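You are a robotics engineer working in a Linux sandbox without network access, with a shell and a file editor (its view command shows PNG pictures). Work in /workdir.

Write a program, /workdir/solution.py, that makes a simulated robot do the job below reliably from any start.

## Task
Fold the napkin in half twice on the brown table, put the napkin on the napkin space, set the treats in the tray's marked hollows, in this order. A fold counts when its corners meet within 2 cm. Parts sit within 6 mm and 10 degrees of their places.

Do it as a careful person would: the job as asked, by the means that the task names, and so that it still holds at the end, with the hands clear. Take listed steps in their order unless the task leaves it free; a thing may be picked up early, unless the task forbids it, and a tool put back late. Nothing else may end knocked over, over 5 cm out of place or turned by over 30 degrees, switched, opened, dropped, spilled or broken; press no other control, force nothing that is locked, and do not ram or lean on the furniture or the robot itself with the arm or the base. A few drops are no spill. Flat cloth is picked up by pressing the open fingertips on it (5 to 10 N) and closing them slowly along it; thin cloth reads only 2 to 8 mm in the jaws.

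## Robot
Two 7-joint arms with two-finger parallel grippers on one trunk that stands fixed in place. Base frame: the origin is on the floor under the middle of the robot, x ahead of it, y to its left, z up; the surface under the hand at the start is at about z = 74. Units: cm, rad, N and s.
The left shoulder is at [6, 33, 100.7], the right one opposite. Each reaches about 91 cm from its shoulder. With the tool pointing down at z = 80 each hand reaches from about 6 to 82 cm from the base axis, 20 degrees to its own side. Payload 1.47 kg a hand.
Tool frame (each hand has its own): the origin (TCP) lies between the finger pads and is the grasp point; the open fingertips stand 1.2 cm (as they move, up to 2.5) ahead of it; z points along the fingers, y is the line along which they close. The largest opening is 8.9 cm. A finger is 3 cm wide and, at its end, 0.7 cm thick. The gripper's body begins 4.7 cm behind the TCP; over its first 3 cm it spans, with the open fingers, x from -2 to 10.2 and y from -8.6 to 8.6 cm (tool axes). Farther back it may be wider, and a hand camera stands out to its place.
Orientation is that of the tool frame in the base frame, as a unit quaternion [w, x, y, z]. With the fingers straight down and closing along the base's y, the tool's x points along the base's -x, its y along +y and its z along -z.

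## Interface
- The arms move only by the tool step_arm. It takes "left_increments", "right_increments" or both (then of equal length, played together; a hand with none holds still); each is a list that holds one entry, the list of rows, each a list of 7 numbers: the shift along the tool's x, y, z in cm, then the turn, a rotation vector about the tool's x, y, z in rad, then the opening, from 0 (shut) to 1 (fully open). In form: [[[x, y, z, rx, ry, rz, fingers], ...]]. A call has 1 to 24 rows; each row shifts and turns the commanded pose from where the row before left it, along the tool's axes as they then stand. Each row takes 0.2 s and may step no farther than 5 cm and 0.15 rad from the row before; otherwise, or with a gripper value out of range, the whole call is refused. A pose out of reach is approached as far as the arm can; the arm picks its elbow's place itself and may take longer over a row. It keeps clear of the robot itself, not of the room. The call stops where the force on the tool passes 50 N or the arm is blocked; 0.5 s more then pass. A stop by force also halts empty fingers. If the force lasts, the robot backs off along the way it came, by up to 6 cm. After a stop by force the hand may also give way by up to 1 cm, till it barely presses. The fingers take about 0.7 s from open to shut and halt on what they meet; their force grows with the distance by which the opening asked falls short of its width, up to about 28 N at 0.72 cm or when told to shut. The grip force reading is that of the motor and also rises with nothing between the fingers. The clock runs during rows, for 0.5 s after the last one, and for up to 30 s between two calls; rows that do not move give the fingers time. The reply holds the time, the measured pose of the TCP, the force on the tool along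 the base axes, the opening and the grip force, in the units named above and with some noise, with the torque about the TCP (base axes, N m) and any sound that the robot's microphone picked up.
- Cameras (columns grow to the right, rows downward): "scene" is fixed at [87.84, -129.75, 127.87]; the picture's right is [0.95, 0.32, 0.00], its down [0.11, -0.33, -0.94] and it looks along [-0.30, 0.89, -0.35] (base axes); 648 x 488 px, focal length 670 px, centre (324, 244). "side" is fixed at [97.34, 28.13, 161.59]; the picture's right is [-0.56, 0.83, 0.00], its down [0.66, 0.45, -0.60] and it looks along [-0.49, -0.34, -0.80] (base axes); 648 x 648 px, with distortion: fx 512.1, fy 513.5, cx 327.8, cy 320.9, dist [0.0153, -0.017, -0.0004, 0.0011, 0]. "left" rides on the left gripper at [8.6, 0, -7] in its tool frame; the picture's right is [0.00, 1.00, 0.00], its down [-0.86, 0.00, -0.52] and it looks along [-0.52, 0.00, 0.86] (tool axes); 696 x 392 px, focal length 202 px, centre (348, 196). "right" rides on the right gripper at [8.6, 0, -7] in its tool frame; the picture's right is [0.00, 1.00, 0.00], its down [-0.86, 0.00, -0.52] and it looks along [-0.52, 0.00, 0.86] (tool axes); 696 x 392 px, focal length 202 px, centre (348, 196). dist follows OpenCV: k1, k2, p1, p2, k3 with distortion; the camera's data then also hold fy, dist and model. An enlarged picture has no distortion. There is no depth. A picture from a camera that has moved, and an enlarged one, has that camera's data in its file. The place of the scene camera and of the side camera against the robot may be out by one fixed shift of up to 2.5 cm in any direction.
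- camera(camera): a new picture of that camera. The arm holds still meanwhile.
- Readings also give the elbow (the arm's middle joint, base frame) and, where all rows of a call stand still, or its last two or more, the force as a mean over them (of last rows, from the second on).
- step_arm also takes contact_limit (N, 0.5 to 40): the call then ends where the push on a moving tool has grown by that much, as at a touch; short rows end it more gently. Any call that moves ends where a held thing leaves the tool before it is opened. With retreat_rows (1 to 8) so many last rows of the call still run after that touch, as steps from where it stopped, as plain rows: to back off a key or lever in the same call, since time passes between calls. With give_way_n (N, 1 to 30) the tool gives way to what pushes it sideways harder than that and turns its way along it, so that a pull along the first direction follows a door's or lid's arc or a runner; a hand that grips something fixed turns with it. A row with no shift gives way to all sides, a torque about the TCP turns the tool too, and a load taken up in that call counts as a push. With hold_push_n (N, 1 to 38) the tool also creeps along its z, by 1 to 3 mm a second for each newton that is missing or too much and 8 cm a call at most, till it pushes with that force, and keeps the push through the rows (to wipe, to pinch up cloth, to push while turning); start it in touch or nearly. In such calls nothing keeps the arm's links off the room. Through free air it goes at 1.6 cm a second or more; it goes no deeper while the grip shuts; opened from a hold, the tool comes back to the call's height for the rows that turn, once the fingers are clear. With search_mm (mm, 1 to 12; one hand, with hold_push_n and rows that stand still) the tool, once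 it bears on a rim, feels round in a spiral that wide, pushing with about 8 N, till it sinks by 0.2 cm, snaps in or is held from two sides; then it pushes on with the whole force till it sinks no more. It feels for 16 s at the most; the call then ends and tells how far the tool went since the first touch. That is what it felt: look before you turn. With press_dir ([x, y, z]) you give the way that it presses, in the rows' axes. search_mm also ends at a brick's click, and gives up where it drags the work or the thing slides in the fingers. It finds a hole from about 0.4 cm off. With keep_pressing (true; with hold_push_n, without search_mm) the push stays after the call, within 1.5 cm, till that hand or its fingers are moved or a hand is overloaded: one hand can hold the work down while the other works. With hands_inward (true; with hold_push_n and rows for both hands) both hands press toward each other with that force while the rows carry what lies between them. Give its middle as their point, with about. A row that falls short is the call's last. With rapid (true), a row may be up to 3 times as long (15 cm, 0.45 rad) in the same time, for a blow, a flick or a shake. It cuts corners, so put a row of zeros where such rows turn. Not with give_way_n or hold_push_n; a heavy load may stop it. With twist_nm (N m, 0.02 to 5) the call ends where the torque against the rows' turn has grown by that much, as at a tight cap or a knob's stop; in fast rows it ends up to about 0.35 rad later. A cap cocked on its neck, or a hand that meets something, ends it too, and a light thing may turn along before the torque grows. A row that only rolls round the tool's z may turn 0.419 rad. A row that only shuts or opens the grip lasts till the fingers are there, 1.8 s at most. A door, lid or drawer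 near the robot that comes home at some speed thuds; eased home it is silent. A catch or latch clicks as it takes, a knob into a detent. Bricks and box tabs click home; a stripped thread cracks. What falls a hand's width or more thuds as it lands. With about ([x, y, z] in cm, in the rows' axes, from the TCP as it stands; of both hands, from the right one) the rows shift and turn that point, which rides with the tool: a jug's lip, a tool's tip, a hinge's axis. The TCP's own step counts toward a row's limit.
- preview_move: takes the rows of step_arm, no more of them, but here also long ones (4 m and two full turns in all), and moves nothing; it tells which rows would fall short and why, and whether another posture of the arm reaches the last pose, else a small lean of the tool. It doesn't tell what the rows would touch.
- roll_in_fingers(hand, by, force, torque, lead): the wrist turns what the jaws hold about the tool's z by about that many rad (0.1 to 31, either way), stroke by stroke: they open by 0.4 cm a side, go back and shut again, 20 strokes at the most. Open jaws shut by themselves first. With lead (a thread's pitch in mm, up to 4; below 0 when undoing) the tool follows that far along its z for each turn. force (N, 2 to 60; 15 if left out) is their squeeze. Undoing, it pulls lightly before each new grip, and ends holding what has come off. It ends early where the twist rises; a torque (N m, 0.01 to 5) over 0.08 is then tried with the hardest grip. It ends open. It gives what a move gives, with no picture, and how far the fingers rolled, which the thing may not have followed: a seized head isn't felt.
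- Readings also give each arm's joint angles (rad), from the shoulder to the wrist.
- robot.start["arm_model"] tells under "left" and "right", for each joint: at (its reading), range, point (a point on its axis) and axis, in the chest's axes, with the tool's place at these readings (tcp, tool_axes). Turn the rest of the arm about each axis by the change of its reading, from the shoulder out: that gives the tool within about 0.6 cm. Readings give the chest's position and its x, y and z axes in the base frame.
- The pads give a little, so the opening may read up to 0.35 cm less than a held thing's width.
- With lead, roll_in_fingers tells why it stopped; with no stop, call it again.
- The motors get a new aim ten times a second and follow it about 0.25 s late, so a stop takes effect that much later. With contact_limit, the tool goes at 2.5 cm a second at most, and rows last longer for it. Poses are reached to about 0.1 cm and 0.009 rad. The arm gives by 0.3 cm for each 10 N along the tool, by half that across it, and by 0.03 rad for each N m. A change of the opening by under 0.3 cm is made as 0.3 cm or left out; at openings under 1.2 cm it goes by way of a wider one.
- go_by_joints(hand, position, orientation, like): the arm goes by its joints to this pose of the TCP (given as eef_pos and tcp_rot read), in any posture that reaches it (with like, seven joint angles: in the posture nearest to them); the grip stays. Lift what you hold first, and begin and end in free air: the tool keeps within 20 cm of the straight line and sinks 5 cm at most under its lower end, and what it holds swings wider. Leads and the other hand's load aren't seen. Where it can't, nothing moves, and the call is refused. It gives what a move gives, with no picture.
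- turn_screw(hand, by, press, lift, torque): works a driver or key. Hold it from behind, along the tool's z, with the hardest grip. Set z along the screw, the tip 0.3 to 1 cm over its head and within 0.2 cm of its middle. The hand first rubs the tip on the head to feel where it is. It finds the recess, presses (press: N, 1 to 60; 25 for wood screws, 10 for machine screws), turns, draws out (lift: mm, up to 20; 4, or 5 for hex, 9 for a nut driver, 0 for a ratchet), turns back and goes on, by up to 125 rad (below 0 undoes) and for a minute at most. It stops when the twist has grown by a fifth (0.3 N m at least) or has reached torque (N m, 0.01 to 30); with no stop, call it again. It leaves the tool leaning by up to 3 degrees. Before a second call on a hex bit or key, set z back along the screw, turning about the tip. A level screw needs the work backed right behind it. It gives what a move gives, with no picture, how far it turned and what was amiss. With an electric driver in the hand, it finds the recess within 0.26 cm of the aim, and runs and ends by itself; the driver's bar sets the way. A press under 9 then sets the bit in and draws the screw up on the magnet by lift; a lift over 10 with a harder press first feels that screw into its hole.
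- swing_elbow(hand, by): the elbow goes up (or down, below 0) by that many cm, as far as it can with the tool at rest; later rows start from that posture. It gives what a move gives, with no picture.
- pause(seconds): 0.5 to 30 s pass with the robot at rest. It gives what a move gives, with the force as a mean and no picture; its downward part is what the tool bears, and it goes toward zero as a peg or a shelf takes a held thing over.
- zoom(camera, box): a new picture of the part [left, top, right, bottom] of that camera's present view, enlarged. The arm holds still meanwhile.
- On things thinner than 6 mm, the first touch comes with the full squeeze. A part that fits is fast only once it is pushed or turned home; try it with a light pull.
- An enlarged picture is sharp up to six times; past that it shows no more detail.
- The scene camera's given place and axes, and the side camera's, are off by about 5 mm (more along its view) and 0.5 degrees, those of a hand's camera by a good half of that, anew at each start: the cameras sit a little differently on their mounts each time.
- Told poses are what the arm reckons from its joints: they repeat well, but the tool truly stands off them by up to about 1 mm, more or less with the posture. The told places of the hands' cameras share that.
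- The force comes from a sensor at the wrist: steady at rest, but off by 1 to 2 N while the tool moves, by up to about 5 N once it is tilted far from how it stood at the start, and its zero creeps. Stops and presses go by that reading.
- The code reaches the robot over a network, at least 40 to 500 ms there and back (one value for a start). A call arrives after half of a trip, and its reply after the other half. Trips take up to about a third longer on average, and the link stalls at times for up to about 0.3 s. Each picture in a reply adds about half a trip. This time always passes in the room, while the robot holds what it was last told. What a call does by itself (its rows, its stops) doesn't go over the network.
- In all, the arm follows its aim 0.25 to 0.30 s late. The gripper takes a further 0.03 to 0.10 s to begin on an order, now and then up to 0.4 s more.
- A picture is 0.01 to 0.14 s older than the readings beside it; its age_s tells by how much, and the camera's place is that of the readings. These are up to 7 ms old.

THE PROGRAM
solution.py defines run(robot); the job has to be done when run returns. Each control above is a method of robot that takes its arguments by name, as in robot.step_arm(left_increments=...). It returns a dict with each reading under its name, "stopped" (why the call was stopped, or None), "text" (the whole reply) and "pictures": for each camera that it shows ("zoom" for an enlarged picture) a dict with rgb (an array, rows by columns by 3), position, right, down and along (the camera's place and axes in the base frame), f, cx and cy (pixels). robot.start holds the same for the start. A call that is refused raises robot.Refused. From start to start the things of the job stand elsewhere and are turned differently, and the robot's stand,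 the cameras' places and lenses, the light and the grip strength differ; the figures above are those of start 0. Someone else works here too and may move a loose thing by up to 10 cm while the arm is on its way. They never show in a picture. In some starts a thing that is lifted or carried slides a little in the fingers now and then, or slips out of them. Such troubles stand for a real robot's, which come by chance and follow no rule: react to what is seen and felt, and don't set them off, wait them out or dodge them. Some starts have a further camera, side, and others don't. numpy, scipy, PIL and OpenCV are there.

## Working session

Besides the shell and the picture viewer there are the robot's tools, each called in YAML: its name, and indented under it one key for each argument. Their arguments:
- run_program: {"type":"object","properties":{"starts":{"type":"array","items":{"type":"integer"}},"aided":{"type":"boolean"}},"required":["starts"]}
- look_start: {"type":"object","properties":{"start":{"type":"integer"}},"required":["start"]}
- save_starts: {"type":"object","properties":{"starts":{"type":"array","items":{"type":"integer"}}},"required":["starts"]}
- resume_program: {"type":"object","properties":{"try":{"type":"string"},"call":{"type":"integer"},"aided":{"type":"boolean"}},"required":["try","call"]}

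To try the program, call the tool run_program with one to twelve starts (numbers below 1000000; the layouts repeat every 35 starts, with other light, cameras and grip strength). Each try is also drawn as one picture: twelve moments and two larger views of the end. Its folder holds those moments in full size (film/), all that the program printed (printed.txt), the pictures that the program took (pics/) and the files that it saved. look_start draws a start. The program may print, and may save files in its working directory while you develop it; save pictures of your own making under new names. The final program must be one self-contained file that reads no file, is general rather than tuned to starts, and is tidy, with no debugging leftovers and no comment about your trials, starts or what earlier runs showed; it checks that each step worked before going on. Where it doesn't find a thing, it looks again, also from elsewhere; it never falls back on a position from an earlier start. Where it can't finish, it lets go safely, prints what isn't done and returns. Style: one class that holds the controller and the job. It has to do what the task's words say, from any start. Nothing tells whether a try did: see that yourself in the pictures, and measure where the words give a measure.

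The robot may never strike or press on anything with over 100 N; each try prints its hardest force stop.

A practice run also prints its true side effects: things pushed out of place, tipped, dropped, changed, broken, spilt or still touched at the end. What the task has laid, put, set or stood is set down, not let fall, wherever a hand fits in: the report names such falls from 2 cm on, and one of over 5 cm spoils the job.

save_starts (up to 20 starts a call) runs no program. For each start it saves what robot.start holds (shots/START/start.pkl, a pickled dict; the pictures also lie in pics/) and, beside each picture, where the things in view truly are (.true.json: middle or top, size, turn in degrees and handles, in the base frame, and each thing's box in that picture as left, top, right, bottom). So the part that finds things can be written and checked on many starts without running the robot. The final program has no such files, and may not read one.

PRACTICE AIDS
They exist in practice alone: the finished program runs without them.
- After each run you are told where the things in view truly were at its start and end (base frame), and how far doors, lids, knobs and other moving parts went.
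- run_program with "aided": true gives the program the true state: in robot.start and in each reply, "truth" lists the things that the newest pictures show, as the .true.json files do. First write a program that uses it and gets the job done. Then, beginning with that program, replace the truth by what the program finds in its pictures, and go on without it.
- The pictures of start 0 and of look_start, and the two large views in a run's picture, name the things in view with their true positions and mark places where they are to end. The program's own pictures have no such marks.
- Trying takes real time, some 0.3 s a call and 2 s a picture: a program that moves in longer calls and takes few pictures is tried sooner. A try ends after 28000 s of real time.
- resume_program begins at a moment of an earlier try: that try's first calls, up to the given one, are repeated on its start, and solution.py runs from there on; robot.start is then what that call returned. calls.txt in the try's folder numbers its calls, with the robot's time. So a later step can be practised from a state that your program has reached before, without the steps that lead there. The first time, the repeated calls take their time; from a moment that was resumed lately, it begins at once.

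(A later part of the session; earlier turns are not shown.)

```bash
cd /workdir && for f in exp/job.py exp/quick.py exp/c2.py exp/drag.py al.py means.py reg.py tab.py views.py build.py; do echo "=== $f"; cat $f; done; ls exp; ls runs | tail -15
```

```text
=== exp/job.py
class Dev(Dev):
    def lead(s,hold,steps): TreatTrayJob.lead(s,hold,steps)
    def move_napkin(s):
        super().move_napkin(); d=s.napkin[1]; t=s.T['napkin']
        s.note('landed',(np.array(t['centre'])-placed(NAPKIN_SPACE,*s.tray))@np.c_[heading(d),heading(d+90)],'dir',d,'top',t['top_z'])
@guarded
def run(j):
    j.note('VAR',j.start_no%35)
    try: j.work()
    finally:
        j.cloth('end',13); j.snapshot('end',j.tray[0],24); print(*getattr(j,'gaps',[]),j.report_treats(),'real %.0f'%(time.time()-j.t0))
=== exp/quick.py
class Dev(Dev):
    """cloth steps on the truth, for experiments"""
    shift1={'left':0,'right':0}; shift2={'left':(0,0),'right':(0,0)}
    def setup(s):
        TreatTrayJob.park(s,'left'); TreatTrayJob.park(s,'right')
        T=s.T; tr=T['tray']; s.tray=(at(tr['centre'],TRAY_TOP),tr['yaw'])
        for k in WANTED:
            if k in T: s.treats[k]=(at(T[k]['centre'],TABLE+TREATS[k].level),T[k]['yaw'])
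        c=np.array(T['napkin']['own_corners']); a=180+wrap(bearing(c[3]+c[2]-c[0]-c[1]),90); s.napkin=(at(c.mean(0),TABLE),a,OPEN)
        th=np.r_[placed(rectangle(*OPEN),*s.napkin[:2]),s.things()]; s.bounds=th[:,:2].min(0),th[:,:2].max(0)
    def corners(s,c=None):
        s.snapshot('',s.napkin[0] if c is None else c,18); return np.array(s.T['napkin']['own_corners'])
    def view_tray(s): pass
    def see_napkin(s):
        m,a,size=s.napkin; c=s.corners()
        if size==STRIP: a+=wrap(bearing(c[2]-c[3])-a); m=at(placed((.1,-7.85),(c[2]+c[3])/2,a),m[2])
        if size==SQUARE: m=at(placed((1,-.65),np.array(s.T['napkin']['centre']),a),m[2])
        s.napkin=m,a,size; snap=s.snapshot; s.snapshot=lambda *a:0
        s.cloth({OPEN:'open',STRIP:'strip',SQUARE:'square' if m[2]<74.5 else 'tray'}[size]); s.snapshot=snap
        return m,a
    def park(s,h):
        if s.napkin[2]==SQUARE: super().park(h)
    def aim(s,fold,hands):
        hold,(middle,toward,_)=fold.hold,s.napkin
        hover=s.reaching(hold._replace(half=max(hold.half,11)),middle+13*UP,toward,0,fold.opening)
        if len(hands)==1: return super().aim(fold,hands)
        if fold.size==STRIP:
            s.follow([{h:(s.pose(h)[0]+6*UP+(8 if h=='left' else -8)*heading(90),s.pose(h)[1],None) for h in HANDS}])
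        for h in HANDS: s.travel(h,*hover[h])
        return {h:s.reaching(hold,placed(np.add(fold.offsets[h],s.shift2[h] if fold.size==STRIP else (s.shift1[h],0)),middle,toward),toward)[h] for h in HANDS}
    def offs(s,tag,tip,a):
        c=s.corners(tip-6*heading(a)); k=(c-at(tip,74))@np.c_[heading(a),heading(a+90),UP]
        s.note('OFF',tag,'gap',max(np.linalg.norm(p-q) for p in c for q in c),'along',k[:,0].round(1),'across',k[:,1].round(1),'z',k[:,2].round(1))
=== exp/c2.py
class Dev(Dev):
    def park(s,h):
        if s.napkin[2]==SQUARE: TreatTrayJob.park(s,h)
    def lead(s,hold,steps):
        TreatTrayJob.lead(s,hold,steps)
        if len(hold.splay)==1: s.offs('p',*steps[-1][:2])
    def move_napkin(s):
        super().move_napkin(); d=s.napkin[1]; t=s.T['napkin']
        s.note('landed',(np.array(t['centre'])-placed(NAPKIN_SPACE,*s.tray))@np.c_[heading(d),heading(d+90)],'dir',d,'yaw',t.get('yaw'),'tray',np.array(s.T['tray']['centre'])-s.tray[0])
@guarded
def run(j):
    j.note('VAR',j.start_no%35); j.setup(); j.fold(FIRST_FOLD); j.fold(SECOND_FOLD); j.move_napkin(); print(*j.gaps)
=== exp/drag.py
CARRYING=CARRYING._replace(back_to_back=True)
def dragging(start,toward,end,direction,H,L=9.):
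    f=heading(direction); pre=at(end-15*f,TABLE); start=at(start,TABLE); d=apart(start,pre)
    a=start+.3*d*heading((toward+bearing(pre-start)%360)/2); b=pre-.35*d*f
    pts=[(1-t)**3*start+3*(1-t)**2*t*a+3*(1-t)*t*t*b+t**3*pre for t in np.linspace(0,1,60)]+[pre+s*f for s in np.linspace(.5,15,30)]
    th=toward; steps=[]; last=start; acc=0
    for p,q in zip(pts,pts[1:]):
        v=q-p; th+=np.degrees(v@heading(th+90)/L); acc+=np.linalg.norm(v); left=(at(end,TABLE)-q)@f
        if acc>1.5 or q is pts[-1]:
            acc=0; w=np.interp(left,(2,12),(1,0))
            steps.append((at(q,TABLE+np.interp(left,(0,2,9,19,25),(2.3,2.6,H,H,1.5))),th+w*wrap(direction-th),np.interp(left,(6,16),(25,40))))
    return steps+[(end+1.17*UP,steps[-1][1],25)]
class Dev(Dev):
    H=4.5; side=0
    def park(s,h):
        if s.napkin[2]==SQUARE: TreatTrayJob.park(s,h)
    def move_napkin(self):
        for attempt in range(3):
            middle,toward=self.napkin[:2] if attempt==0 else self.see_napkin()
            middle=placed((0,self.side),middle,toward)
            if self.scoop(middle,toward,3.2+.4*attempt): break
        else: raise Failed('no scoop')
        space=at(placed(NAPKIN_SPACE,*self.tray),TRAY_FLOOR); d=270+wrap(self.tray[1]-270,180)
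        steps=dragging(placed((4.8,0),middle,toward),toward,placed((5.2,self.side-.55),space,d),d,self.H)
        n=len(steps); cuts=[0,n-15,n-11,n-5,n]
        for a,b in zip(cuts,cuts[1:]):
            self.follow([self.reaching(CARRYING,*st) for st in steps[a:b]],step=2.2)
            self.offs('d%d'%a,steps[b-1][0],steps[b-1][1])
        self.follow([self.reaching(CARRYING, *step) for step in leaving(*steps[-1])])
        self.napkin=at(space,TRAY_FLOOR+.2),steps[-1][1],SQUARE
        self.see_napkin()
        self.note('landed',(np.array(self.T['napkin']['centre'])-space)@np.c_[heading(d),heading(d+90)])
@guarded
def run(j):
    k=j.start_no//35%2; j.H=(4.,7.)[k]; j.side=.7
    j.note('VAR',k); j.setup(); j.fold(FIRST_FOLD); j.fold(SECOND_FOLD); j.move_napkin(); print(k,*j.gaps)
=== al.py
"""per run: corner offsets (along | across, about their mean) of strip, square, tray"""
import sys,glob,re,numpy as np
f=lambda x:' '.join('%4.1f'%v for v in x)
for p in sys.argv[1:]:
  out=[]
  for r in sorted(glob.glob(f'runs/{p}_*')):
    t=open(r+'/log.txt').read(); v=re.search(r' VAR (.*)',t); line=''
    for k in 'strip','square','tray':
        m=re.findall(r'CLOTH %s gap ([\d.]+) along \[(.*?)\] across \[(.*?)\].*top ([\d.]+)'%k,t)
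        if not m: continue
        m=m[-1] if k!='strip' else m[0]; al,ac=np.array(m[1].split(),float),np.array(m[2].split(),float)
        if k=='strip': line+=' %s /%s'%(f([al[0]-al[3],al[1]-al[2]]),f([ac[0]-ac[3],ac[1]-ac[2]]))
        else: line+=' | %s /%s =%.1f'%(f(al-al.mean()),f(ac-ac.mean()),float(m[0]))
    out.append('%-4s %4s'%(v and v[1],r.split('start')[1])+line+(' ^%.1f'%(float(m[3])-74.8) if m else ''))
  print('\n'.join(sorted(out)))
=== means.py
import sys,glob,re,numpy as np
np.set_printoptions(precision=2,suppress=True,linewidth=200,floatmode='fixed')
for p in sys.argv[1:]:
  D={}
  for r in sorted(glob.glob(f'runs/{p.split(":")[0]}_*')):
    try: t=open(r+'/log.txt').read()
    except: continue
    v=re.search(r' VAR (.*)',t); v=v[1] if v and ':' in p else ''
    for k in 'strip','square','tray':
        m=re.findall(r'CLOTH %s gap ([\d.]+) along \[(.*?)\] across \[(.*?)\].*top ([\d.]+)'%k,t)
        if not m: continue
        m=m[-1] if k!='strip' else m[0]; al,ac=np.array(m[1].split(),float),np.array(m[2].split(),float)
        if k=='strip': x=[al[0]-al[3],al[1]-al[2],ac[0]-ac[3],ac[1]-ac[2],ac[3],ac[2]]
        else: x=np.r_[al-al.mean(),ac-ac.mean()]
        if float(m[0])<3: D.setdefault((k,v),[]).append(np.r_[x,float(m[0])])
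  for k in sorted(D,key=lambda k:(k[1],['strip','square','tray'].index(k[0]))):
    X=np.array(D[k]); print(p,'%-7s %-6s'%k,len(X),X.mean(0),'sd',X.std(0))
=== reg.py
import sys,glob,re,numpy as np
np.set_printoptions(precision=2,suppress=True,linewidth=200,floatmode='fixed')
def modes(al,ac):
    out=[]
    for x in (al+ac)/2**.5,(al-ac)/2**.5: out+=[(x[0]+x[3]-x[1]-x[2])/2,x[3]-x[0],x[2]-x[1]]
    return np.array(out)
A=lambda s:np.array(s.split(),float)
R={}
for p in sys.argv[1:]:
  for r in sorted(glob.glob(f'runs/{p.split(":")[0]}_*')):
    t=open(r+'/log.txt').read(); v=re.search(r' VAR (.*)',t)[1] if ':' in p else ''
    g=lambda k:re.findall(r'CLOTH %s gap ([\d.]+) along \[(.*?)\] across \[(.*?)\] z \[(.*?)\]'%k,t)
    sq,tr=g('square'),g('tray'); off=re.findall(r'OFF (\w+) gap ([\d.]+) along \[(.*?)\] across \[(.*?)\] z \[(.*?)\]',t)
    if not tr or float(tr[0][0])>2.8 or float(sq[0][0])>2.2: continue
    R.setdefault(v,[]).append(dict(sq=modes(A(sq[-1][1]),A(sq[-1][2])),tr=modes(A(tr[0][1]),A(tr[0][2])),z=A(tr[0][3])-74.8,g=(float(sq[-1][0]),float(tr[0][0])),
      off=[modes(A(o[4] if A(o[2]).mean()>-6 else o[2]),A(o[3])) for o in off]))
print('modes: tang U-L 3-0 2-1 | radial U-L 3-0 2-1')
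for v,D in R.items():
    S,T=np.array([d['sq'] for d in D]),np.array([d['tr'] for d in D])
    print('==',v,len(D),'gaps',np.mean([d['g'] for d in D],0),'z',np.mean([d['z'] for d in D],0))
    print('square',S.mean(0),S.std(0)); print('tray  ',T.mean(0),T.std(0)); print('change',(T-S).mean(0),(T-S).std(0))
    print('slope ',np.array([np.polyfit(S[:,i],T[:,i],1)[0] for i in range(6)]))
    n=max(len(d['off']) for d in D)
    for k in range(n):
        X=np.array([d['off'][k]-d['sq'] for d in D if len(d['off'])==n]); Y=np.array([d['tr']-d['off'][k] for d in D if len(d['off'])==n])
        print(' off%d-sq'%k,X.mean(0),X.std(0),' tray-off sd',Y.std(0))
=== tab.py
import sys,glob,re,numpy as np
np.set_printoptions(precision=1,suppress=True,linewidth=200,floatmode='fixed')
for p in sys.argv[1:]:
  for r in sorted(glob.glob(f'runs/{p}_*')):
    t=open(r+'/log.txt').read()
    g=lambda k:re.findall(r'CLOTH %s gap ([\d.]+) along \[(.*?)\] across \[(.*?)\].*top ([\d.]+).*ctr \[(.*?)\] at \[(.*?)\] ([-\d.]+)'%k,t)
    st,sq,tr=g('strip'),g('square'),g('tray')
    if not sq: continue
    pin=re.findall(r'pinch (.*)',t); pl=re.findall(r'plan ([\d.]+) \[(.*?)\]',t); n=int(r.split('start')[1])
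    al,ac=np.array(sq[0][1].split(),float),np.array(sq[0][2].split(),float); ta=(al+ac)/2**.5; ta-=ta.mean()
    ld=re.findall(r'landed \[(.*?)\]',t)
    print(p,'L%-2d'%(n%35),'strip@',np.array(st[0][5].split(),float)[:2].round(),'%3.0f'%float(st[0][6]),'w',' '.join(re.findall(r'[\d.]+',' '.join(pin[1:]))),'dir2 %3.0f'%float(pl[-1][1].split()[2]),'sq',sq[0][0],'top',sq[0][3][:4],'tang',ta,'tray',tr and tr[0][0],tr and tr[0][4], ld)
=== views.py
"""views.py PRE start.. : the hand pictures after each cloth step"""
import sys,glob,cv2,numpy as np
rows=[]
for s in sys.argv[2:]:
    P=sorted(glob.glob(f'runs/{sys.argv[1]}_start{s}/pics/*_zoom.png')); n=[int(p.split('/')[-1][:3]) for p in P]
    big=[i for i in range(1,len(n)) if n[i]-n[i-1]>=9][:3]
    ims=[cv2.resize(cv2.imread(P[i]),(533,300),interpolation=cv2.INTER_AREA) for i in big]
    for im,i in zip(ims,big): cv2.putText(im,f'{s}:{n[i]}',(4,18),0,.6,(255,255,0),2)
    rows.append(np.hstack(ims+[np.zeros((300,533,3),'uint8')]*(3-len(ims))))
cv2.imwrite('v/m.png',np.vstack(rows))
=== build.py
import sys,glob,re
core=''.join(open(f).read() for f in sorted(glob.glob('/workdir/src/*.py')))
clean=re.sub(r'(?m)^ *self\.note\(.*\n','',core).replace('\n    def note(self, *a):\n        pass\n','')
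assert '.note(' not in clean and 'def note(' not in clean
open('/workdir/core.py','w').write(core)
tail=''.join(open(f).read() for f in ['/workdir/exp/devbase.py']+sys.argv[1:])
open('/workdir/solution.py','w').write(core+tail if len(sys.argv)>1 else clean)
compile(open('/workdir/solution.py').read(),'solution.py','exec')
c2.py
cloth.py
collect.py
corner.py
devbase.py
drag.py
far.py
fruit.py
full.py
job.py
lay.py
lean.py
p2.py
p3.py
pie.py
pin.py
probe.py
quick.py
relay_.py
s1.py
s2.py
s3.py
topple.py
treats.py
two.py
varA.py
varB.py
varC.py
varD.py
varE.py
051_start1296
051_start1297
051_start1305
052_start20
052_start21
052_start22
052_start23
052_start24
052_start25
052_start26
052_start27
052_start28
052_start29
052_start30
052_start31
```

```bash
cd /workdir && cat exp/devbase.py; ls runs/052_start21 runs/052_start21/film; tail -40 runs/052_start21/calls.txt | cut -c1-260
```

```text
import pickle,time,traceback,os,re
np.set_printoptions(precision=2,suppress=True,linewidth=200,legacy='1.25')
def fmt(x):
    if isinstance(x,(float,np.floating)): return '%.2f'%x
    if isinstance(x,(tuple,list)): return '('+' '.join(map(fmt,x))+')'
    return str(x).replace('\n',' | ')
TN=dict(milk='small milk bottle',pie='mince pie',orange='small orange',apple='small apple',carrot='carrot',tray='wooden treat tray',napkin='napkin')
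class Dev(TreatTrayJob):
    def __init__(s,robot):
        super().__init__(robot); s.T={}; s.t0=time.time(); s.sheet=[]; s.start_no=int(re.search(r'start(\d+)',os.getcwd()).group(1)); s.eat(robot.start); s.n=0
    def eat(s,r):
        for t in r.get('truth') or []:
            k={v:k for k,v in TN.items()}.get(t['name'])
            if k: s.T[k]=t
    def note(s,*a):
        with open('log.txt','a') as f: print('%d|%.0f'%(s.n,s.now['time_s']),*map(fmt,a),file=f)
    def call(s,c,**k):
        s.n+=1
        try: r=super().call(c,**k)
        except s.robot.Refused as e: s.note('REFUSED',c,str(e)[:200]); raise
        s.eat(r)
        if r.get('stopped') and 'contact_limit' not in k: s.note('STOPPED',c,r['stopped'],r['text'][:200])
        if c=='zoom' and k['camera'] in HANDS:
            with open('cams.txt','a') as f: print(s.n,k['camera'],*s.mount[k['camera']],file=f)
        return r
    def follow(s,w,*a,**k):
        ok=super().follow(w,*a,**k)
        if not ok and not s.now['stopped']: s.note('SHORT',{h:(s.pose(h)[0]-w[-1][h][0]).round(1) for h in w[-1]},s.now['text'][:200])
        return ok
    def snapshot(s,tag,c,rad=24,cam='scene'):
        P=s.robot.start['pictures'][cam]; H,W=P['rgb'].shape[:2]
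        v=np.array(c,float)-P['position']; z=v@P['along']; u=P['cx']+P['f']*(v@P['right'])/z; w=P['cy']+P['f']*(v@P['down'])/z
        a=P['f']*rad/z; b=a*.75
        r=s.call('zoom',camera=cam,box=[int(np.clip(u-a,0,W-20)),int(np.clip(w-b,0,H-20)),int(np.clip(u+a,20,W)),int(np.clip(w+b,20,H))])
        im=cv2.resize(r['pictures']['zoom']['rgb'][...,::-1],(400,300),interpolation=cv2.INTER_AREA)
        cv2.putText(im,tag,(4,16),0,.55,(255,255,0),2); s.sheet.append(im)
        ims=s.sheet+[im*0]*(-len(s.sheet)%4)
        cv2.imwrite('sheet.png',np.vstack([np.hstack(ims[i:i+4]) for i in range(0,len(ims),4)]))
    def report_treats(s):
        out=[]
        if 'tray' not in s.T: return ''
        for n in WANTED:
            t=s.T[n]; h=placed(TREATS[n].hollow,np.array(s.T['tray']['centre']),s.tray[1])
            out.append('%s %.2f z%.1f t%s'%(n[:3],apart(t['centre'],h),t['centre'][2],t['tilt']))
        return ' '.join(out)
def guarded(f):
    def run(robot):
        j=Dev(robot)
        try: f(j)
        except Exception as e:
            j.note(traceback.format_exc()); print('EXC',repr(e)[:100])
    return run
class Dev(Dev):
    def cloth(s,tag,rad=16,c=None):
        m,a,size=s.napkin; s.snapshot(tag,m if c is None else c,rad)
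        t=s.T.get('napkin')
        if not t: return
        c=np.array(t['own_corners']); B=np.c_[heading(a),heading(a+90),UP]; k=(c-m)@B
        if size==STRIP: s.gap=max(np.linalg.norm(c[0]-c[3]),np.linalg.norm(c[1]-c[2]))
        else: s.gap=max(np.linalg.norm(p-q) for p in c for q in c)
        s.note('CLOTH',tag,'gap',s.gap,'along',k[:,0].round(1),'across',k[:,1].round(1),'z',c[:,2],'top',t['top_z'],'open',t['lies_open'],'ctr',((np.array(t['centre'])-m)@B).round(1),'at',m,a)
        s.gaps=getattr(s,'gaps',[])+['%s %.1f'%(tag,s.gap)]
    def see_napkin(s):
        before=s.napkin
        try: return super().see_napkin()
        finally:
            s.note('expected-off',(s.napkin[0]-before[0])@np.c_[heading(before[1]),heading(before[1]+90)],s.napkin[1]-before[1])
            s.cloth({OPEN:'open',STRIP:'strip',SQUARE:'square' if s.napkin[0][2]<74.5 else 'tray'}[s.napkin[2]],20 if s.napkin[2]!=SQUARE else 13)
    def lead(s,hold,steps):
        super().lead(hold,steps); s.note('led',[s.width(h) for h in hold.splay],'real %.0f'%(time.time()-s.t0))
        if len(steps)==10:
            s.snapshot('hang',steps[-1][0]-7*UP,18); t=s.T.get('napkin'); a=steps[-1][1]
            if t: s.note('HANG',((np.array(t['own_corners'])-steps[-1][0])@np.c_[heading(a),heading(a+90),UP]).T.round(1).tolist())
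    def pinch(s,poses,*a):
        super().pinch(poses,*a); s.ws=getattr(s,'ws',[])+[s.width(h) for h in poses]
runs/052_start21:
calls.txt
film
film.png
pics
printed.txt
solution.py

runs/052_start21/film:
00_0s.png
01_14s.png
02_28s.png
03_38s.png
04_56s.png
05_69s.png
06_87s.png
07_99s.png
08_117s.png
09_134s.png
10_152s.png
11_160s.png
31 70.8 s step_arm
32 73.7 s go_by_joints
33 75.2 s step_arm
34 77.3 s step_arm
35 79.9 s go_by_joints
36 80.3 s zoom
37 87.2 s go_by_joints
38 88.8 s step_arm
39 91.3 s go_by_joints
40 93.0 s step_arm
41 94.4 s step_arm
42 97.3 s go_by_joints
43 98.7 s step_arm
44 100.7 s step_arm
45 103.3 s go_by_joints
46 103.7 s zoom
47 110.4 s go_by_joints
48 112.7 s step_arm
49 115.2 s go_by_joints
50 116.6 s step_arm
51 118.0 s step_arm
52 120.8 s go_by_joints
53 122.2 s step_arm
54 124.2 s step_arm
55 126.7 s go_by_joints
56 127.2 s zoom
57 134.2 s go_by_joints
58 136.4 s step_arm
59 138.9 s go_by_joints
60 140.5 s step_arm
61 142.0 s step_arm
62 144.8 s go_by_joints
63 146.2 s step_arm
64 148.2 s step_arm
65 151.6 s go_by_joints
66 152.1 s zoom
67 154.8 s go_by_joints
68 156.4 s step_arm
69 158.9 s go_by_joints
70 160.2 s step_arm
```

```bash
cd /workdir && python al.py 048 049 051; python means.py 048 049: 051 044; python reg.py 048 044 051
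```

```text
0    1015 -0.2 -0.1 /-0.3  0.4 | -0.2 -0.4  0.5  0.1 / 0.2  0.0 -0.2  0.0 =0.9 | -0.3 -0.6  0.2  0.7 /-0.1 -0.1  0.0  0.1 =1.4 ^1.7
1    1016  0.1  0.2 /-0.2 -0.1 |  0.0 -0.6  0.1  0.5 /-0.7  0.0  0.7 -0.1 =1.3 | -1.0 -0.1  1.4 -0.3 /-0.7  0.2  0.7 -0.3 =2.9 ^2.1
10   1025  0.0  0.3 /-0.1  0.3 | -0.7 -0.8  0.4  0.9 /-0.6  0.0  0.5  0.1 =1.8 | -0.8 -0.3  0.2  0.8 /-0.6 -0.1  0.2  0.6 =2.0 ^2.0
11   1026  0.1  0.2 / 0.1  0.2 | -0.1 -0.6  0.4  0.1 / 0.2 -0.4  0.3 -0.2 =1.2 |  0.0 -0.2 -0.2  0.2 / 0.2  0.1  0.2 -0.5 =0.7 ^2.4
12   1027 -0.1  0.0 /-0.3 -0.2 | -0.4  0.1 -0.5  0.7 / 0.0 -0.2 -0.4  0.5 =1.6 | -0.7  0.5 -0.1  0.2 /-0.1  0.1 -0.4  0.3 =1.2 ^2.7
2    1017  0.1  0.1 /-0.3  0.1 |  0.4 -0.7 -0.3  0.7 / 0.1 -0.5 -0.3  0.6 =1.8 |  0.3 -0.4 -0.2  0.4 / 0.3 -0.4 -0.2  0.3 =1.1 ^1.8
3    1018 -0.2 -0.1 /-0.3  0.3 | -0.0 -0.4 -0.0  0.5 /-0.1 -0.0 -0.1  0.3 =1.0 | -0.2 -0.3 -0.3  0.7 / 0.0 -0.6 -0.1  0.6 =1.6 ^3.2
4    1019  0.0 -0.2 /-0.4  0.0 |  0.3 -0.2 -0.2  0.3 / 0.2 -0.4  0.0  0.1 =0.8 |  0.2 -0.3  0.3 -0.2 / 0.6 -0.4 -0.3  0.2 =1.1 ^1.9
5    1020  0.2  0.3 / 0.1 -0.1 | -0.2 -0.2  0.2  0.3 / 0.1 -0.1  0.5 -0.6 =1.2 | -0.2 -0.3  0.3  0.2 / 0.2 -0.2  0.8 -0.7 =1.7 ^3.9
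6    1021 -0.1  0.0 /-0.4  0.2 | -0.3  0.1 -0.2  0.3 /-0.3  0.2 -0.0  0.2 =0.9 | -0.3  0.1 -0.4  0.7 / 0.0  0.0 -0.3  0.3 =1.3 ^3.4
7    1022  0.0  0.1 / 0.1  0.1 |  0.1 -0.7  0.5  0.2 / 0.1 -0.2  0.3 -0.3 =1.2 | -0.2 -0.5  0.6  0.0 /-0.2  0.1  0.6 -0.6 =1.3 ^2.3
8    1023  0.1  0.1 /-0.3  0.1 |  0.1 -0.6 -0.2  0.6 / 0.1 -0.3 -0.2  0.4 =1.4 |  0.3 -0.1 -0.4  0.4 / 0.4 -0.0 -0.4  0.1 =1.1 ^3.2
p14  1050  0.1 -0.2 /-0.2  0.1 | -1.5 -1.2  5.0 -2.3 / 0.4 -0.7  0.1  0.0 =7.3
p14  1054  0.1  0.0 / 0.2  0.1
p14  1057 -0.3 -0.1 /-0.2  0.1 | -1.3 -0.4  3.2 -1.6 / 0.4  0.5 -0.8 -0.1 =4.9
p14  1059  0.0  0.0 / 0.0  0.1 | -1.1 -0.3  2.2 -0.8 / 0.4 -0.5  0.2 -0.2 =3.4
p14  1067 -0.2 -0.2 /-0.5  0.1 | -0.3 -0.1  0.0  0.3 / 0.0 -0.2  0.1  0.0 =0.7
p14  1069  0.2 -0.4 /-0.7  0.2 | -0.6 -0.9  2.4 -0.8 / 0.7 -0.7 -0.1  0.1 =3.4
slow 1085 -0.1 -0.1 / 0.0  0.2 | -0.2 -0.1  0.2  0.1 /-0.1  0.3 -0.1 -0.0 =0.5
slow 1089 -0.1  0.1 /-0.1  0.0 | -0.1 -0.1 -0.1  0.3 / 0.2 -0.4 -0.1  0.4 =0.8
slow 1092 -0.2  0.0 / 0.1  0.2 | -0.3  0.1  0.1  0.1 / 0.1  0.2  0.1 -0.3 =0.5
slow 1094  0.0  0.0 / 0.0  0.3 | -0.1 -0.2  0.0  0.2 / 0.2  0.0 -0.1 -0.1 =0.5
slow 1102  0.0  0.0 / 0.0  0.3 | -0.4 -0.4  0.6  0.1 /-0.0 -0.0  0.2 -0.1 =1.1
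slow 1104 -0.2 -0.2 /-0.6  0.2 | -0.4  0.4  0.0  0.0 /-0.2  0.3  0.3 -0.3 =0.9
lane90 1226  0.3  0.3 /-0.1 -0.5 |  0.2 -0.6  0.1  0.3 / 0.0 -0.3  0.5 -0.3 =1.1 | -0.7  0.5  0.8 -0.5 / 0.1 -0.5  0.5 -0.2 =1.5 ^2.9
lane90 1235 -0.1  0.1 / 0.0  0.4 | -0.3  0.1  0.0  0.2 /-0.1  0.3 -0.2  0.1 =0.6 | -0.4 -0.0  0.2  0.3 / 0.1 -0.3 -0.0  0.3 =0.8 ^2.0
lane90 1236 -0.2 -0.2 /-0.7 -0.1 | -0.4  0.1  0.1  0.2 /-0.7  0.3  0.4 -0.1 =1.2 | -0.9  0.2  0.3  0.5 /-0.7 -0.2  0.1  0.8 =2.0 ^2.2
lane90 1296  0.2  0.1 / 0.1 -0.1 | -0.3 -0.2  0.3  0.1 / 0.4 -0.6 -0.3  0.4 =1.0 |  0.1 -0.2 -0.3  0.6 / 0.4 -0.3 -0.6  0.4 =1.4 ^2.9
lane90 1297  0.2 -0.3 /-0.2  0.2 | -0.1  0.3 -0.3  0.2 /-0.3  0.2 -0.1  0.1 =0.7 | -0.6  0.7 -0.3  0.2 /-0.5  0.5 -0.3  0.3 =1.6 ^1.7
lane90 1305 -0.2  0.1 /-0.3  0.5 | -0.3 -0.4  0.1  0.5 /-0.1  0.0  0.0  0.0 =0.9 | -0.8  0.6  0.1  0.1 / 0.0  0.0 -0.1  0.1 =1.9 ^2.5
steep 1191  0.3 -0.4 /-0.3  0.2 | -0.1  0.5 -0.0 -0.2 /-0.5  0.5  0.4 -0.3 =1.2 | -0.1  0.7 -0.1 -0.6 /-0.2  0.3  0.2 -0.4 =1.6 ^3.1
steep 1200 -0.1  0.2 / 0.0  0.4 | -0.3  0.0  0.2  0.1 /-0.2  0.3  0.2 -0.3 =0.7 | -0.2  0.5 -0.0 -0.3 /-0.2  0.3  0.5 -0.5 =1.2 ^1.9
steep 1201 -0.2  0.1 /-0.1 -0.1 | -0.3  0.1  0.3 -0.1 / 0.0 -0.4  0.5 -0.2 =0.8 | -0.3  0.4  0.3 -0.3 / 0.2 -0.5  0.5 -0.2 =1.1 ^2.4
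steep 1261  0.0 -0.1 /-0.4  0.0 | -0.3  0.2  0.1  0.0 /-0.5  0.2  0.5 -0.2 =1.1 | -0.8  0.6  0.8 -0.6 /-0.7  0.0  1.1 -0.5 =2.3 ^2.7
steep 1262 -0.1  0.1 /-0.2  0.1 | -0.6 -0.2 -0.1  0.8 /-0.2 -0.0  0.6 -0.3 =1.3 | -0.2 -0.3 -0.5  1.0 / 0.2 -0.2 -0.1  0.2 =1.7 ^3.0
steep 1270 -0.1  0.2 /-0.1  0.4 | -0.1 -0.1 -0.4  0.6 / 0.5 -0.3 -1.0  0.7 =1.9 |  0.1  0.0 -0.6  0.5 / 0.6 -0.0 -1.0  0.6 =1.9 ^3.5
048 strip          12 [ 0.00  0.07 -0.19  0.11  7.85  7.79  0.33] sd [0.12 0.15 0.18 0.18 0.13 0.14 0.07]
048 square         12 [-0.09 -0.41  0.06  0.44 -0.06 -0.13  0.09  0.10  1.25] sd [0.28 0.30 0.33 0.25 0.29 0.20 0.34 0.32 0.31]
048 tray           12 [-0.24 -0.21  0.13  0.33 -0.00 -0.11  0.07  0.05  1.46] sd [0.39 0.28 0.50 0.35 0.36 0.24 0.42 0.41 0.55]
049: strip   p14    6 [-0.02 -0.15 -0.23  0.12  7.83  7.87  0.37] sd [0.18 0.14 0.30 0.04 0.05 0.05 0.16]
049: square  p14    1 [-0.28 -0.08  0.02  0.32  0.03 -0.17  0.12  0.03  0.67] sd [0.00 0.00 0.00 0.00 0.00 0.00 0.00 0.00 0.00]
049: strip   slow   6 [-0.10 -0.03 -0.10  0.20  7.83  7.85  0.31] sd [0.08 0.09 0.23 0.10 0.05 0.05 0.15]
049: square  slow   6 [-0.24 -0.04  0.15  0.13  0.01  0.04  0.04 -0.09  0.71] sd [0.13 0.24 0.23 0.09 0.16 0.24 0.17 0.24 0.25]
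051 strip          12 [ 0.00  0.02 -0.19  0.12  7.83  7.87  0.48] sd [0.19 0.21 0.21 0.28 0.05 0.05 0.15]
051 square         12 [-0.24 -0.02  0.03  0.22 -0.14  0.03  0.12 -0.02  1.04] sd [0.18 0.28 0.21 0.29 0.35 0.32 0.44 0.31 0.35]
051 tray           12 [-0.40  0.30  0.05  0.06 -0.05 -0.09  0.06  0.07  1.58] sd [0.33 0.35 0.43 0.50 0.39 0.32 0.54 0.41 0.39]
044 strip          12 [ 0.00  0.20 -0.42  0.07  7.83  7.88  0.54] sd [0.29 0.22 0.17 0.18 0.05 0.04 0.25]
044 square         12 [-0.04 -0.53  0.07  0.50 -0.29 -0.09  0.21  0.17  1.35] sd [0.22 0.19 0.21 0.35 0.25 0.33 0.27 0.32 0.46]
044 tray           12 [-0.09 -0.29 -0.05  0.43 -0.17 -0.26  0.15  0.28  1.48] sd [0.27 0.35 0.27 0.35 0.33 0.47 0.35 0.37 0.43]
modes: tang U-L 3-0 2-1 | radial U-L 3-0 2-1
==  35 gaps [1.21 1.46] z [0.28 0.31 0.07 0.53]
square [0.14 0.53 0.40 0.22 0.19 0.12] [0.53 0.50 0.54 0.36 0.29 0.31]
tray   [ 0.11  0.51  0.22 -0.02  0.22 -0.12] [0.69 0.69 0.70 0.40 0.28 0.36]
change [-0.03 -0.02 -0.18 -0.24  0.02 -0.24] [0.49 0.42 0.49 0.40 0.16 0.28]
slope  [0.92 1.10 0.94 0.49 0.82 0.75]
 off0-sq [ 0.67  0.28 -0.45  0.39  0.39 -0.19] [0.53 0.42 0.46 0.29 0.20 0.29]  tray-off sd [0.63 0.47 0.62 0.29 0.23 0.37]
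 off1-sq [ 0.61  0.16 -0.33  0.39  0.47 -0.26] [0.60 0.45 0.48 0.30 0.19 0.31]  tray-off sd [0.75 0.40 0.56 0.21 0.17 0.43]
 off2-sq [-0.04 -0.04 -0.21 -0.31 -0.01 -0.32] [0.53 0.37 0.55 0.41 0.18 0.29]  tray-off sd [0.16 0.14 0.15 0.07 0.13 0.11]
```

save_starts:
  starts: [20,21,22,23,24,25,26,27,28,29,30,31]

```text
shots/20: start.pkl, pics/000_scene.true.json, pics/000_right.true.json, pics/000_left.true.json, pics/000_side.true.json
shots/21: start.pkl, pics/000_scene.true.json, pics/000_right.true.json, pics/000_left.true.json, pics/000_side.true.json
shots/22: start.pkl, pics/000_scene.true.json, pics/000_right.true.json, pics/000_left.true.json, pics/000_side.true.json
shots/23: start.pkl, pics/000_scene.true.json, pics/000_right.true.json, pics/000_left.true.json, pics/000_side.true.json
shots/24: start.pkl, pics/000_scene.true.json, pics/000_right.true.json, pics/000_left.true.json, pics/000_side.true.json
shots/25: start.pkl, pics/000_scene.true.json, pics/000_right.true.json, pics/000_left.true.json, pics/000_side.true.json
shots/26: start.pkl, pics/000_scene.true.json, pics/000_right.true.json, pics/000_left.true.json, pics/000_side.true.json
shots/27: start.pkl, pics/000_scene.true.json, pics/000_right.true.json, pics/000_left.true.json, pics/000_side.true.json
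shots/28: start.pkl, pics/000_scene.true.json, pics/000_right.true.json, pics/000_left.true.json, pics/000_side.true.json
shots/29: start.pkl, pics/000_scene.true.json, pics/000_right.true.json, pics/000_left.true.json, pics/000_side.true.json
shots/30: start.pkl, pics/000_scene.true.json, pics/000_right.true.json, pics/000_left.true.json, pics/000_side.true.json
shots/31: start.pkl, pics/000_scene.true.json, pics/000_right.true.json, pics/000_left.true.json, pics/000_side.true.json
```

```bash
cd /workdir && cat tplan2.py; cat mont.py; sed -n 20,36p runs/052_start21/calls.txt | cut -c1-200
```

```text
import sys
import tplan, core as S, numpy as np, cv2
from core import *
from multiprocessing import Pool
def one(s):
    j,T=tplan.job(s); out=[]; j.note=lambda *a: out.append(a[1:]); info=[]
    im=np.full((400,400,3),255,'uint8'); px=lambda P:np.c_[200-np.array(P)[...,1].ravel()*3.2,400-(np.array(P)[...,0].ravel()-5)*3.2].astype(int)
    def dots(P,c):
        for p in px(P): cv2.circle(im,tuple(map(int,p)),1,c,-1)
    dots(j.things(),(0,0,0)); dots(placed(rectangle(*OPEN),*j.napkin[:2]),(160,160,160)); dots(placed(rectangle(SPACE_SIDE,SPACE_SIDE,1,NAPKIN_SPACE),*j.tray),(0,0,0))
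    tb=T['brown table']; dots(placed(rectangle(*tb['size']),np.array(tb['top']),tb['yaw']),(0,100,200))
    def rep(W):
        sp=np.array([[j.spare_reach(h,*w[h][:2]) for h in w] for w in W])
        return 'far %.0f near %.0f room %.1f'%(sp.min(),64.9-sp.max(),min(clearance(*w[h][:2],5,j.obstacles() if W is WT else j.things()) for w in W for h in w))
    WT=None
    for fold,col in(FIRST_FOLD,(255,0,0)),(SECOND_FOLD,(0,0,255)):
        middle,toward=j.napkin[:2]; hold=fold.hold; end,d,lean=j.plan_fold(fold,middle,toward)
        st=sum(laying(hold,middle,toward,end,d,lean),[]); W=[j.reaching(hold,middle,toward)]+[j.reaching(hold,*x) for x in st]
        j.napkin=(end-fold.behind*heading(d),d+fold.quarter,fold.result); dots(placed(rectangle(*fold.result),*j.napkin[:2]),col)
        for w in W: dots([w[h][0] for h in w],col)
        info.append('%.1f %s %s'%(out[-1][0],out[-1][1].round().astype(int),rep(W)))
    m,a=j.napkin[:2]; h,st=j.plan_transfer(placed((0,.7),m,a),a); st=sum(st,[]); WT=[j.reaching(h,*x) for x in st+leaving(*st[-1])]
    for w in WT: dots([w[h][0] for h in w],(0,160,0))
    cv2.putText(im,str(s),(4,102),0,.8,(0,0,0),2)
    return im[80:],' | '.join([str(s)]+info+[rep(WT),' '.join('%.1f/%.0f/%.0f'%x for x in out[-1][0])])
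if __name__=='__main__':
    R=Pool(2).map(one,list(map(int,sys.argv[1:])) or range(20)); ims=[r[0] for r in R]
    for r in R: print(r[1])
    ims+=[ims[0]*0]*(-len(ims)%5); cv2.imwrite('v/m.png',np.vstack([np.hstack(ims[i:i+5]) for i in range(0,len(ims),5)]))
import sys,glob,cv2,numpy as np,re
pre=sys.argv[1]; sel=list(map(int,sys.argv[2].split(','))); sc=float(sys.argv[3]) if len(sys.argv)>3 else 1; per=int(sys.argv[4]) if len(sys.argv)>4 else 1
rows=[]
for r in sorted(glob.glob(f'runs/{pre}_start*'),key=lambda x:int(x.split('start')[1])):
    if len(sys.argv)>5 and r.split('start')[1] not in sys.argv[5].split(','): continue
    im=cv2.imread(r+'/sheet.png')
    if im is None: continue
    cells=[im[y:y+300,x:x+400] for y in range(0,im.shape[0],300) for x in range(0,1600,400)]
    cells=[c for c in cells if c.any()]
    row=np.hstack([cells[i] if -len(cells)<=i<len(cells) else cells[0]*0 for i in sel]); cv2.putText(row,r.split('start')[1],(4,290),0,.9,(0,255,255),2); rows.append(row)
rows+=[rows[0]*0]*(-len(rows)%per)
M=np.vstack([np.hstack(rows[i:i+per]) for i in range(0,len(rows),per)])
cv2.imwrite('v/m.png',cv2.resize(M,None,fx=sc,fy=sc,interpolation=cv2.INTER_AREA))
20 42.2 s zoom
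21 45.2 s go_by_joints
22 45.6 s zoom
23 49.5 s go_by_joints
24 50.0 s zoom
25 55.8 s go_by_joints
26 56.3 s zoom
27 62.6 s go_by_joints
28 64.3 s step_arm
29 67.5 s go_by_joints
30 69.4 s step_arm
31 70.8 s step_arm
32 73.7 s go_by_joints
33 75.2 s step_arm
34 77.3 s step_arm
35 79.9 s go_by_joints
36 80.3 s zoom
```

View /workdir/runs/052_start21/film/05_69s.png

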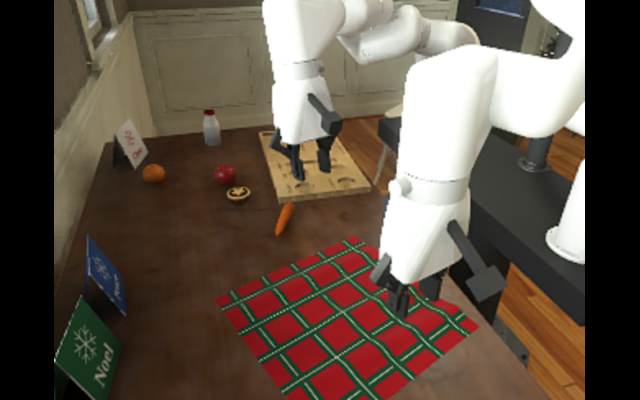

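```bash
cd /workdir && python build.py exp/job.py && python tplan2.py 20 21 22 23 24 25 26 27 28 29 30 31; cat tplan.py | head -30
```

```text
20 | 0.3 [ 48  19 109  33] far 6 near 34 room 8.8 | 0.0 [ 42  12 200   0] far 8 near 26 room 4.6 | far 19 near 25 room 4.9 | 1.6/274/89 3.7/274/89 82.1/184/95 59.0/184/95 0.6/364/89 1.6/364/89 4.1/94/89 5.1/94/89
21 | 29.2 [ 53  30 105   3] far -7 near 43 room 8.6 | 0.9 [ 45  20 184   0] far 1 near 31 room 2.7 | far 15 near 34 room 12.0 | -1.0/87/89 -0.0/87/89 0.7/357/89 1.7/357/89 21.7/177/96 2.4/177/96 3.8/267/89 4.8/267/89
22 | 1.6 [ 46  31 118  15] far 4 near 38 room 7.3 | 0.1 [ 41  13 200   0] far 2 near 25 room 2.6 | far 25 near 29 room 7.1 | -1.3/272/89 -0.3/272/89 30.1/182/94 27.1/182/94 4.9/362/89 1.6/362/89 4.1/92/89 5.1/92/89
23 | 0.3 [ 49  18 109  35] far 5 near 41 room 11.1 | 0.0 [ 42  12 200   0] far 8 near 26 room 4.4 | far 25 near 34 room 7.5 | -1.4/265/89 -0.3/265/89 19.0/175/100 18.7/175/100 2.0/355/89 1.5/355/89 4.2/85/89 5.2/85/89
24 | 12.6 [ 52  32 104  -2] far 1 near 40 room 9.3 | 0.6 [ 43  20 189   0] far 1 near 28 room 2.6 | far 17 near 41 room 8.1 | -1.2/274/89 -0.2/274/89 26.2/184/92 27.2/184/92 13.5/364/89 1.7/364/89 4.0/94/89 5.0/94/89
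25 | 2.7 [ 45  34 112   8] far 1 near 39 room 10.1 | 0.2 [ 42  17 201  -1] far 2 near 25 room 2.3 | far 22 near 29 room 9.4 | -1.3/274/89 -0.3/274/89 20.2/184/93 20.7/184/93 0.6/364/89 1.6/364/89 4.1/94/89 5.1/94/89
26 | 0.2 [ 47  16 109  33] far 9 near 35 room 10.9 | 0.0 [ 42  12 200   0] far 10 near 26 room 2.3 | far 19 near 25 room 6.6 | 1.2/269/89 2.7/269/89 74.5/179/94 51.9/179/94 0.6/359/89 1.6/359/89 4.1/89/89 5.1/89/89
27 | 0.9 [ 49  27 116  23] far 1 near 39 room 5.9 | 0.2 [ 41  18 200   0] far 3 near 24 room 2.0 | far 11 near 29 room 2.1 | 16.8/272/100 17.8/272/100 49.7/182/100 27.9/182/100 0.6/362/89 1.6/362/89 6.3/92/100 5.1/92/100
28 | 0.3 [ 50  12 111  35] far 5 near 41 room 5.5 | 0.0 [ 42  12 200   0] far 9 near 26 room 2.8 | far 26 near 28 room 11.6 | -1.2/276/89 -0.2/276/89 46.3/186/95 22.5/186/95 0.7/366/89 1.7/366/89 4.0/96/89 5.0/96/89
29 | 0.2 [ 49  14 110  35] far 4 near 42 room 11.0 | 0.0 [ 42  12 200   0] far 9 near 26 room 3.6 | far 26 near 30 room 8.3 | -1.3/274/89 -0.3/274/89 49.9/184/100 27.4/184/100 4.8/364/89 1.7/364/89 4.1/94/89 5.1/94/89
30 | 1.3 [ 45  28 117  18] far 5 near 32 room 7.0 | 0.0 [ 42  12 200   0] far 5 near 26 room 3.6 | far 26 near 28 room 7.3 | -1.3/274/89 -0.3/274/89 39.8/184/100 23.3/184/100 7.8/364/89 3.4/364/89 4.1/94/89 5.1/94/89
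31 | 0.2 [ 46  13 109  35] far 8 near 39 room 8.1 | 0.0 [ 42  12 200   0] far 10 near 26 room 2.7 | far 14 near 25 room 3.0 | 13.2/267/92 14.2/267/92 65.4/177/93 38.8/177/93 0.6/357/89 1.6/357/89 4.1/87/92 5.1/87/92
import core,pickle,numpy as np,time,sys,cv2
from core import *
from tools_truth import truth
np.set_printoptions(precision=1,suppress=True,linewidth=200,legacy='1.25')
N=dict(milk='small milk bottle',pie='mince pie',orange='small orange',apple='small apple',carrot='carrot')
ims=[]
def job(s):
    class R: pass
    R.start=pickle.load(open(f'shots/{s}/start.pkl','rb')); j=core.TreatTrayJob(R); T=truth(s)
    tr=T['wooden treat tray']; j.tray=(at(tr['centre'],TRAY_TOP),tr['yaw'])
    for k,n in N.items():
        if n in T: j.treats[k]=(at(T[n]['centre'],TABLE+TREATS[k].level),T[n]['yaw'])
    c=np.array(T['napkin']['own_corners']); a=180+wrap(bearing(c[3]+c[2]-c[0]-c[1]),90); j.napkin=(at(c.mean(0),TABLE),a,OPEN)
    th=np.r_[placed(rectangle(*OPEN),*j.napkin[:2]),j.things()]; j.bounds=th[:,:2].min(0),th[:,:2].max(0)
    return j,T
if __name__=='__main__':
  for s in map(int,sys.argv[1:] or range(20)):
    j,T=job(s); out=[]; j.note=lambda *a: out.append(a[1:])
    im=np.full((400,400,3),255,'uint8'); px=lambda P:np.c_[200-np.array(P)[...,1].ravel()*3.2,400-(np.array(P)[...,0].ravel()-5)*4*.8].astype(int)
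    def dots(P,c):
        for p in px(P): cv2.circle(im,tuple(map(int,p)),1,c,-1)
    dots(j.things(),(0,0,0)); dots(placed(rectangle(*OPEN),*j.napkin[:2]),(160,160,160))
    tb=T['brown table']; dots(placed(rectangle(*tb['size']),np.array(tb['top']),tb['yaw']),(0,100,200)); t=time.time(); info=[]
    for fold,col in(FIRST_FOLD,(255,0,0)),(SECOND_FOLD,(0,0,255)):
        middle,toward=j.napkin[:2]
        hold=fold.hold; end,d,lean=j.plan_fold(fold,middle,toward)
        st=laying(hold,middle,toward,end,d,lean); W=[on_crease(hold,middle,toward)]+[on_crease(hold,*x) for x in st]
        info.append('sp%d reach %.1f room %.1f'%(hold.splay['right'],min(j.spare_reach(h,*w[h][:2]) for w in W for h in w),min(clearance(*w[h][:2],5,j.things()) for w in W for h in w)))
        for w in W: dots([w[h][0] for h in w],col)
        j.napkin=(end-fold.behind*heading(d),d+fold.quarter,fold.result); dots(placed(rectangle(*fold.result),*j.napkin[:2]),col)
```

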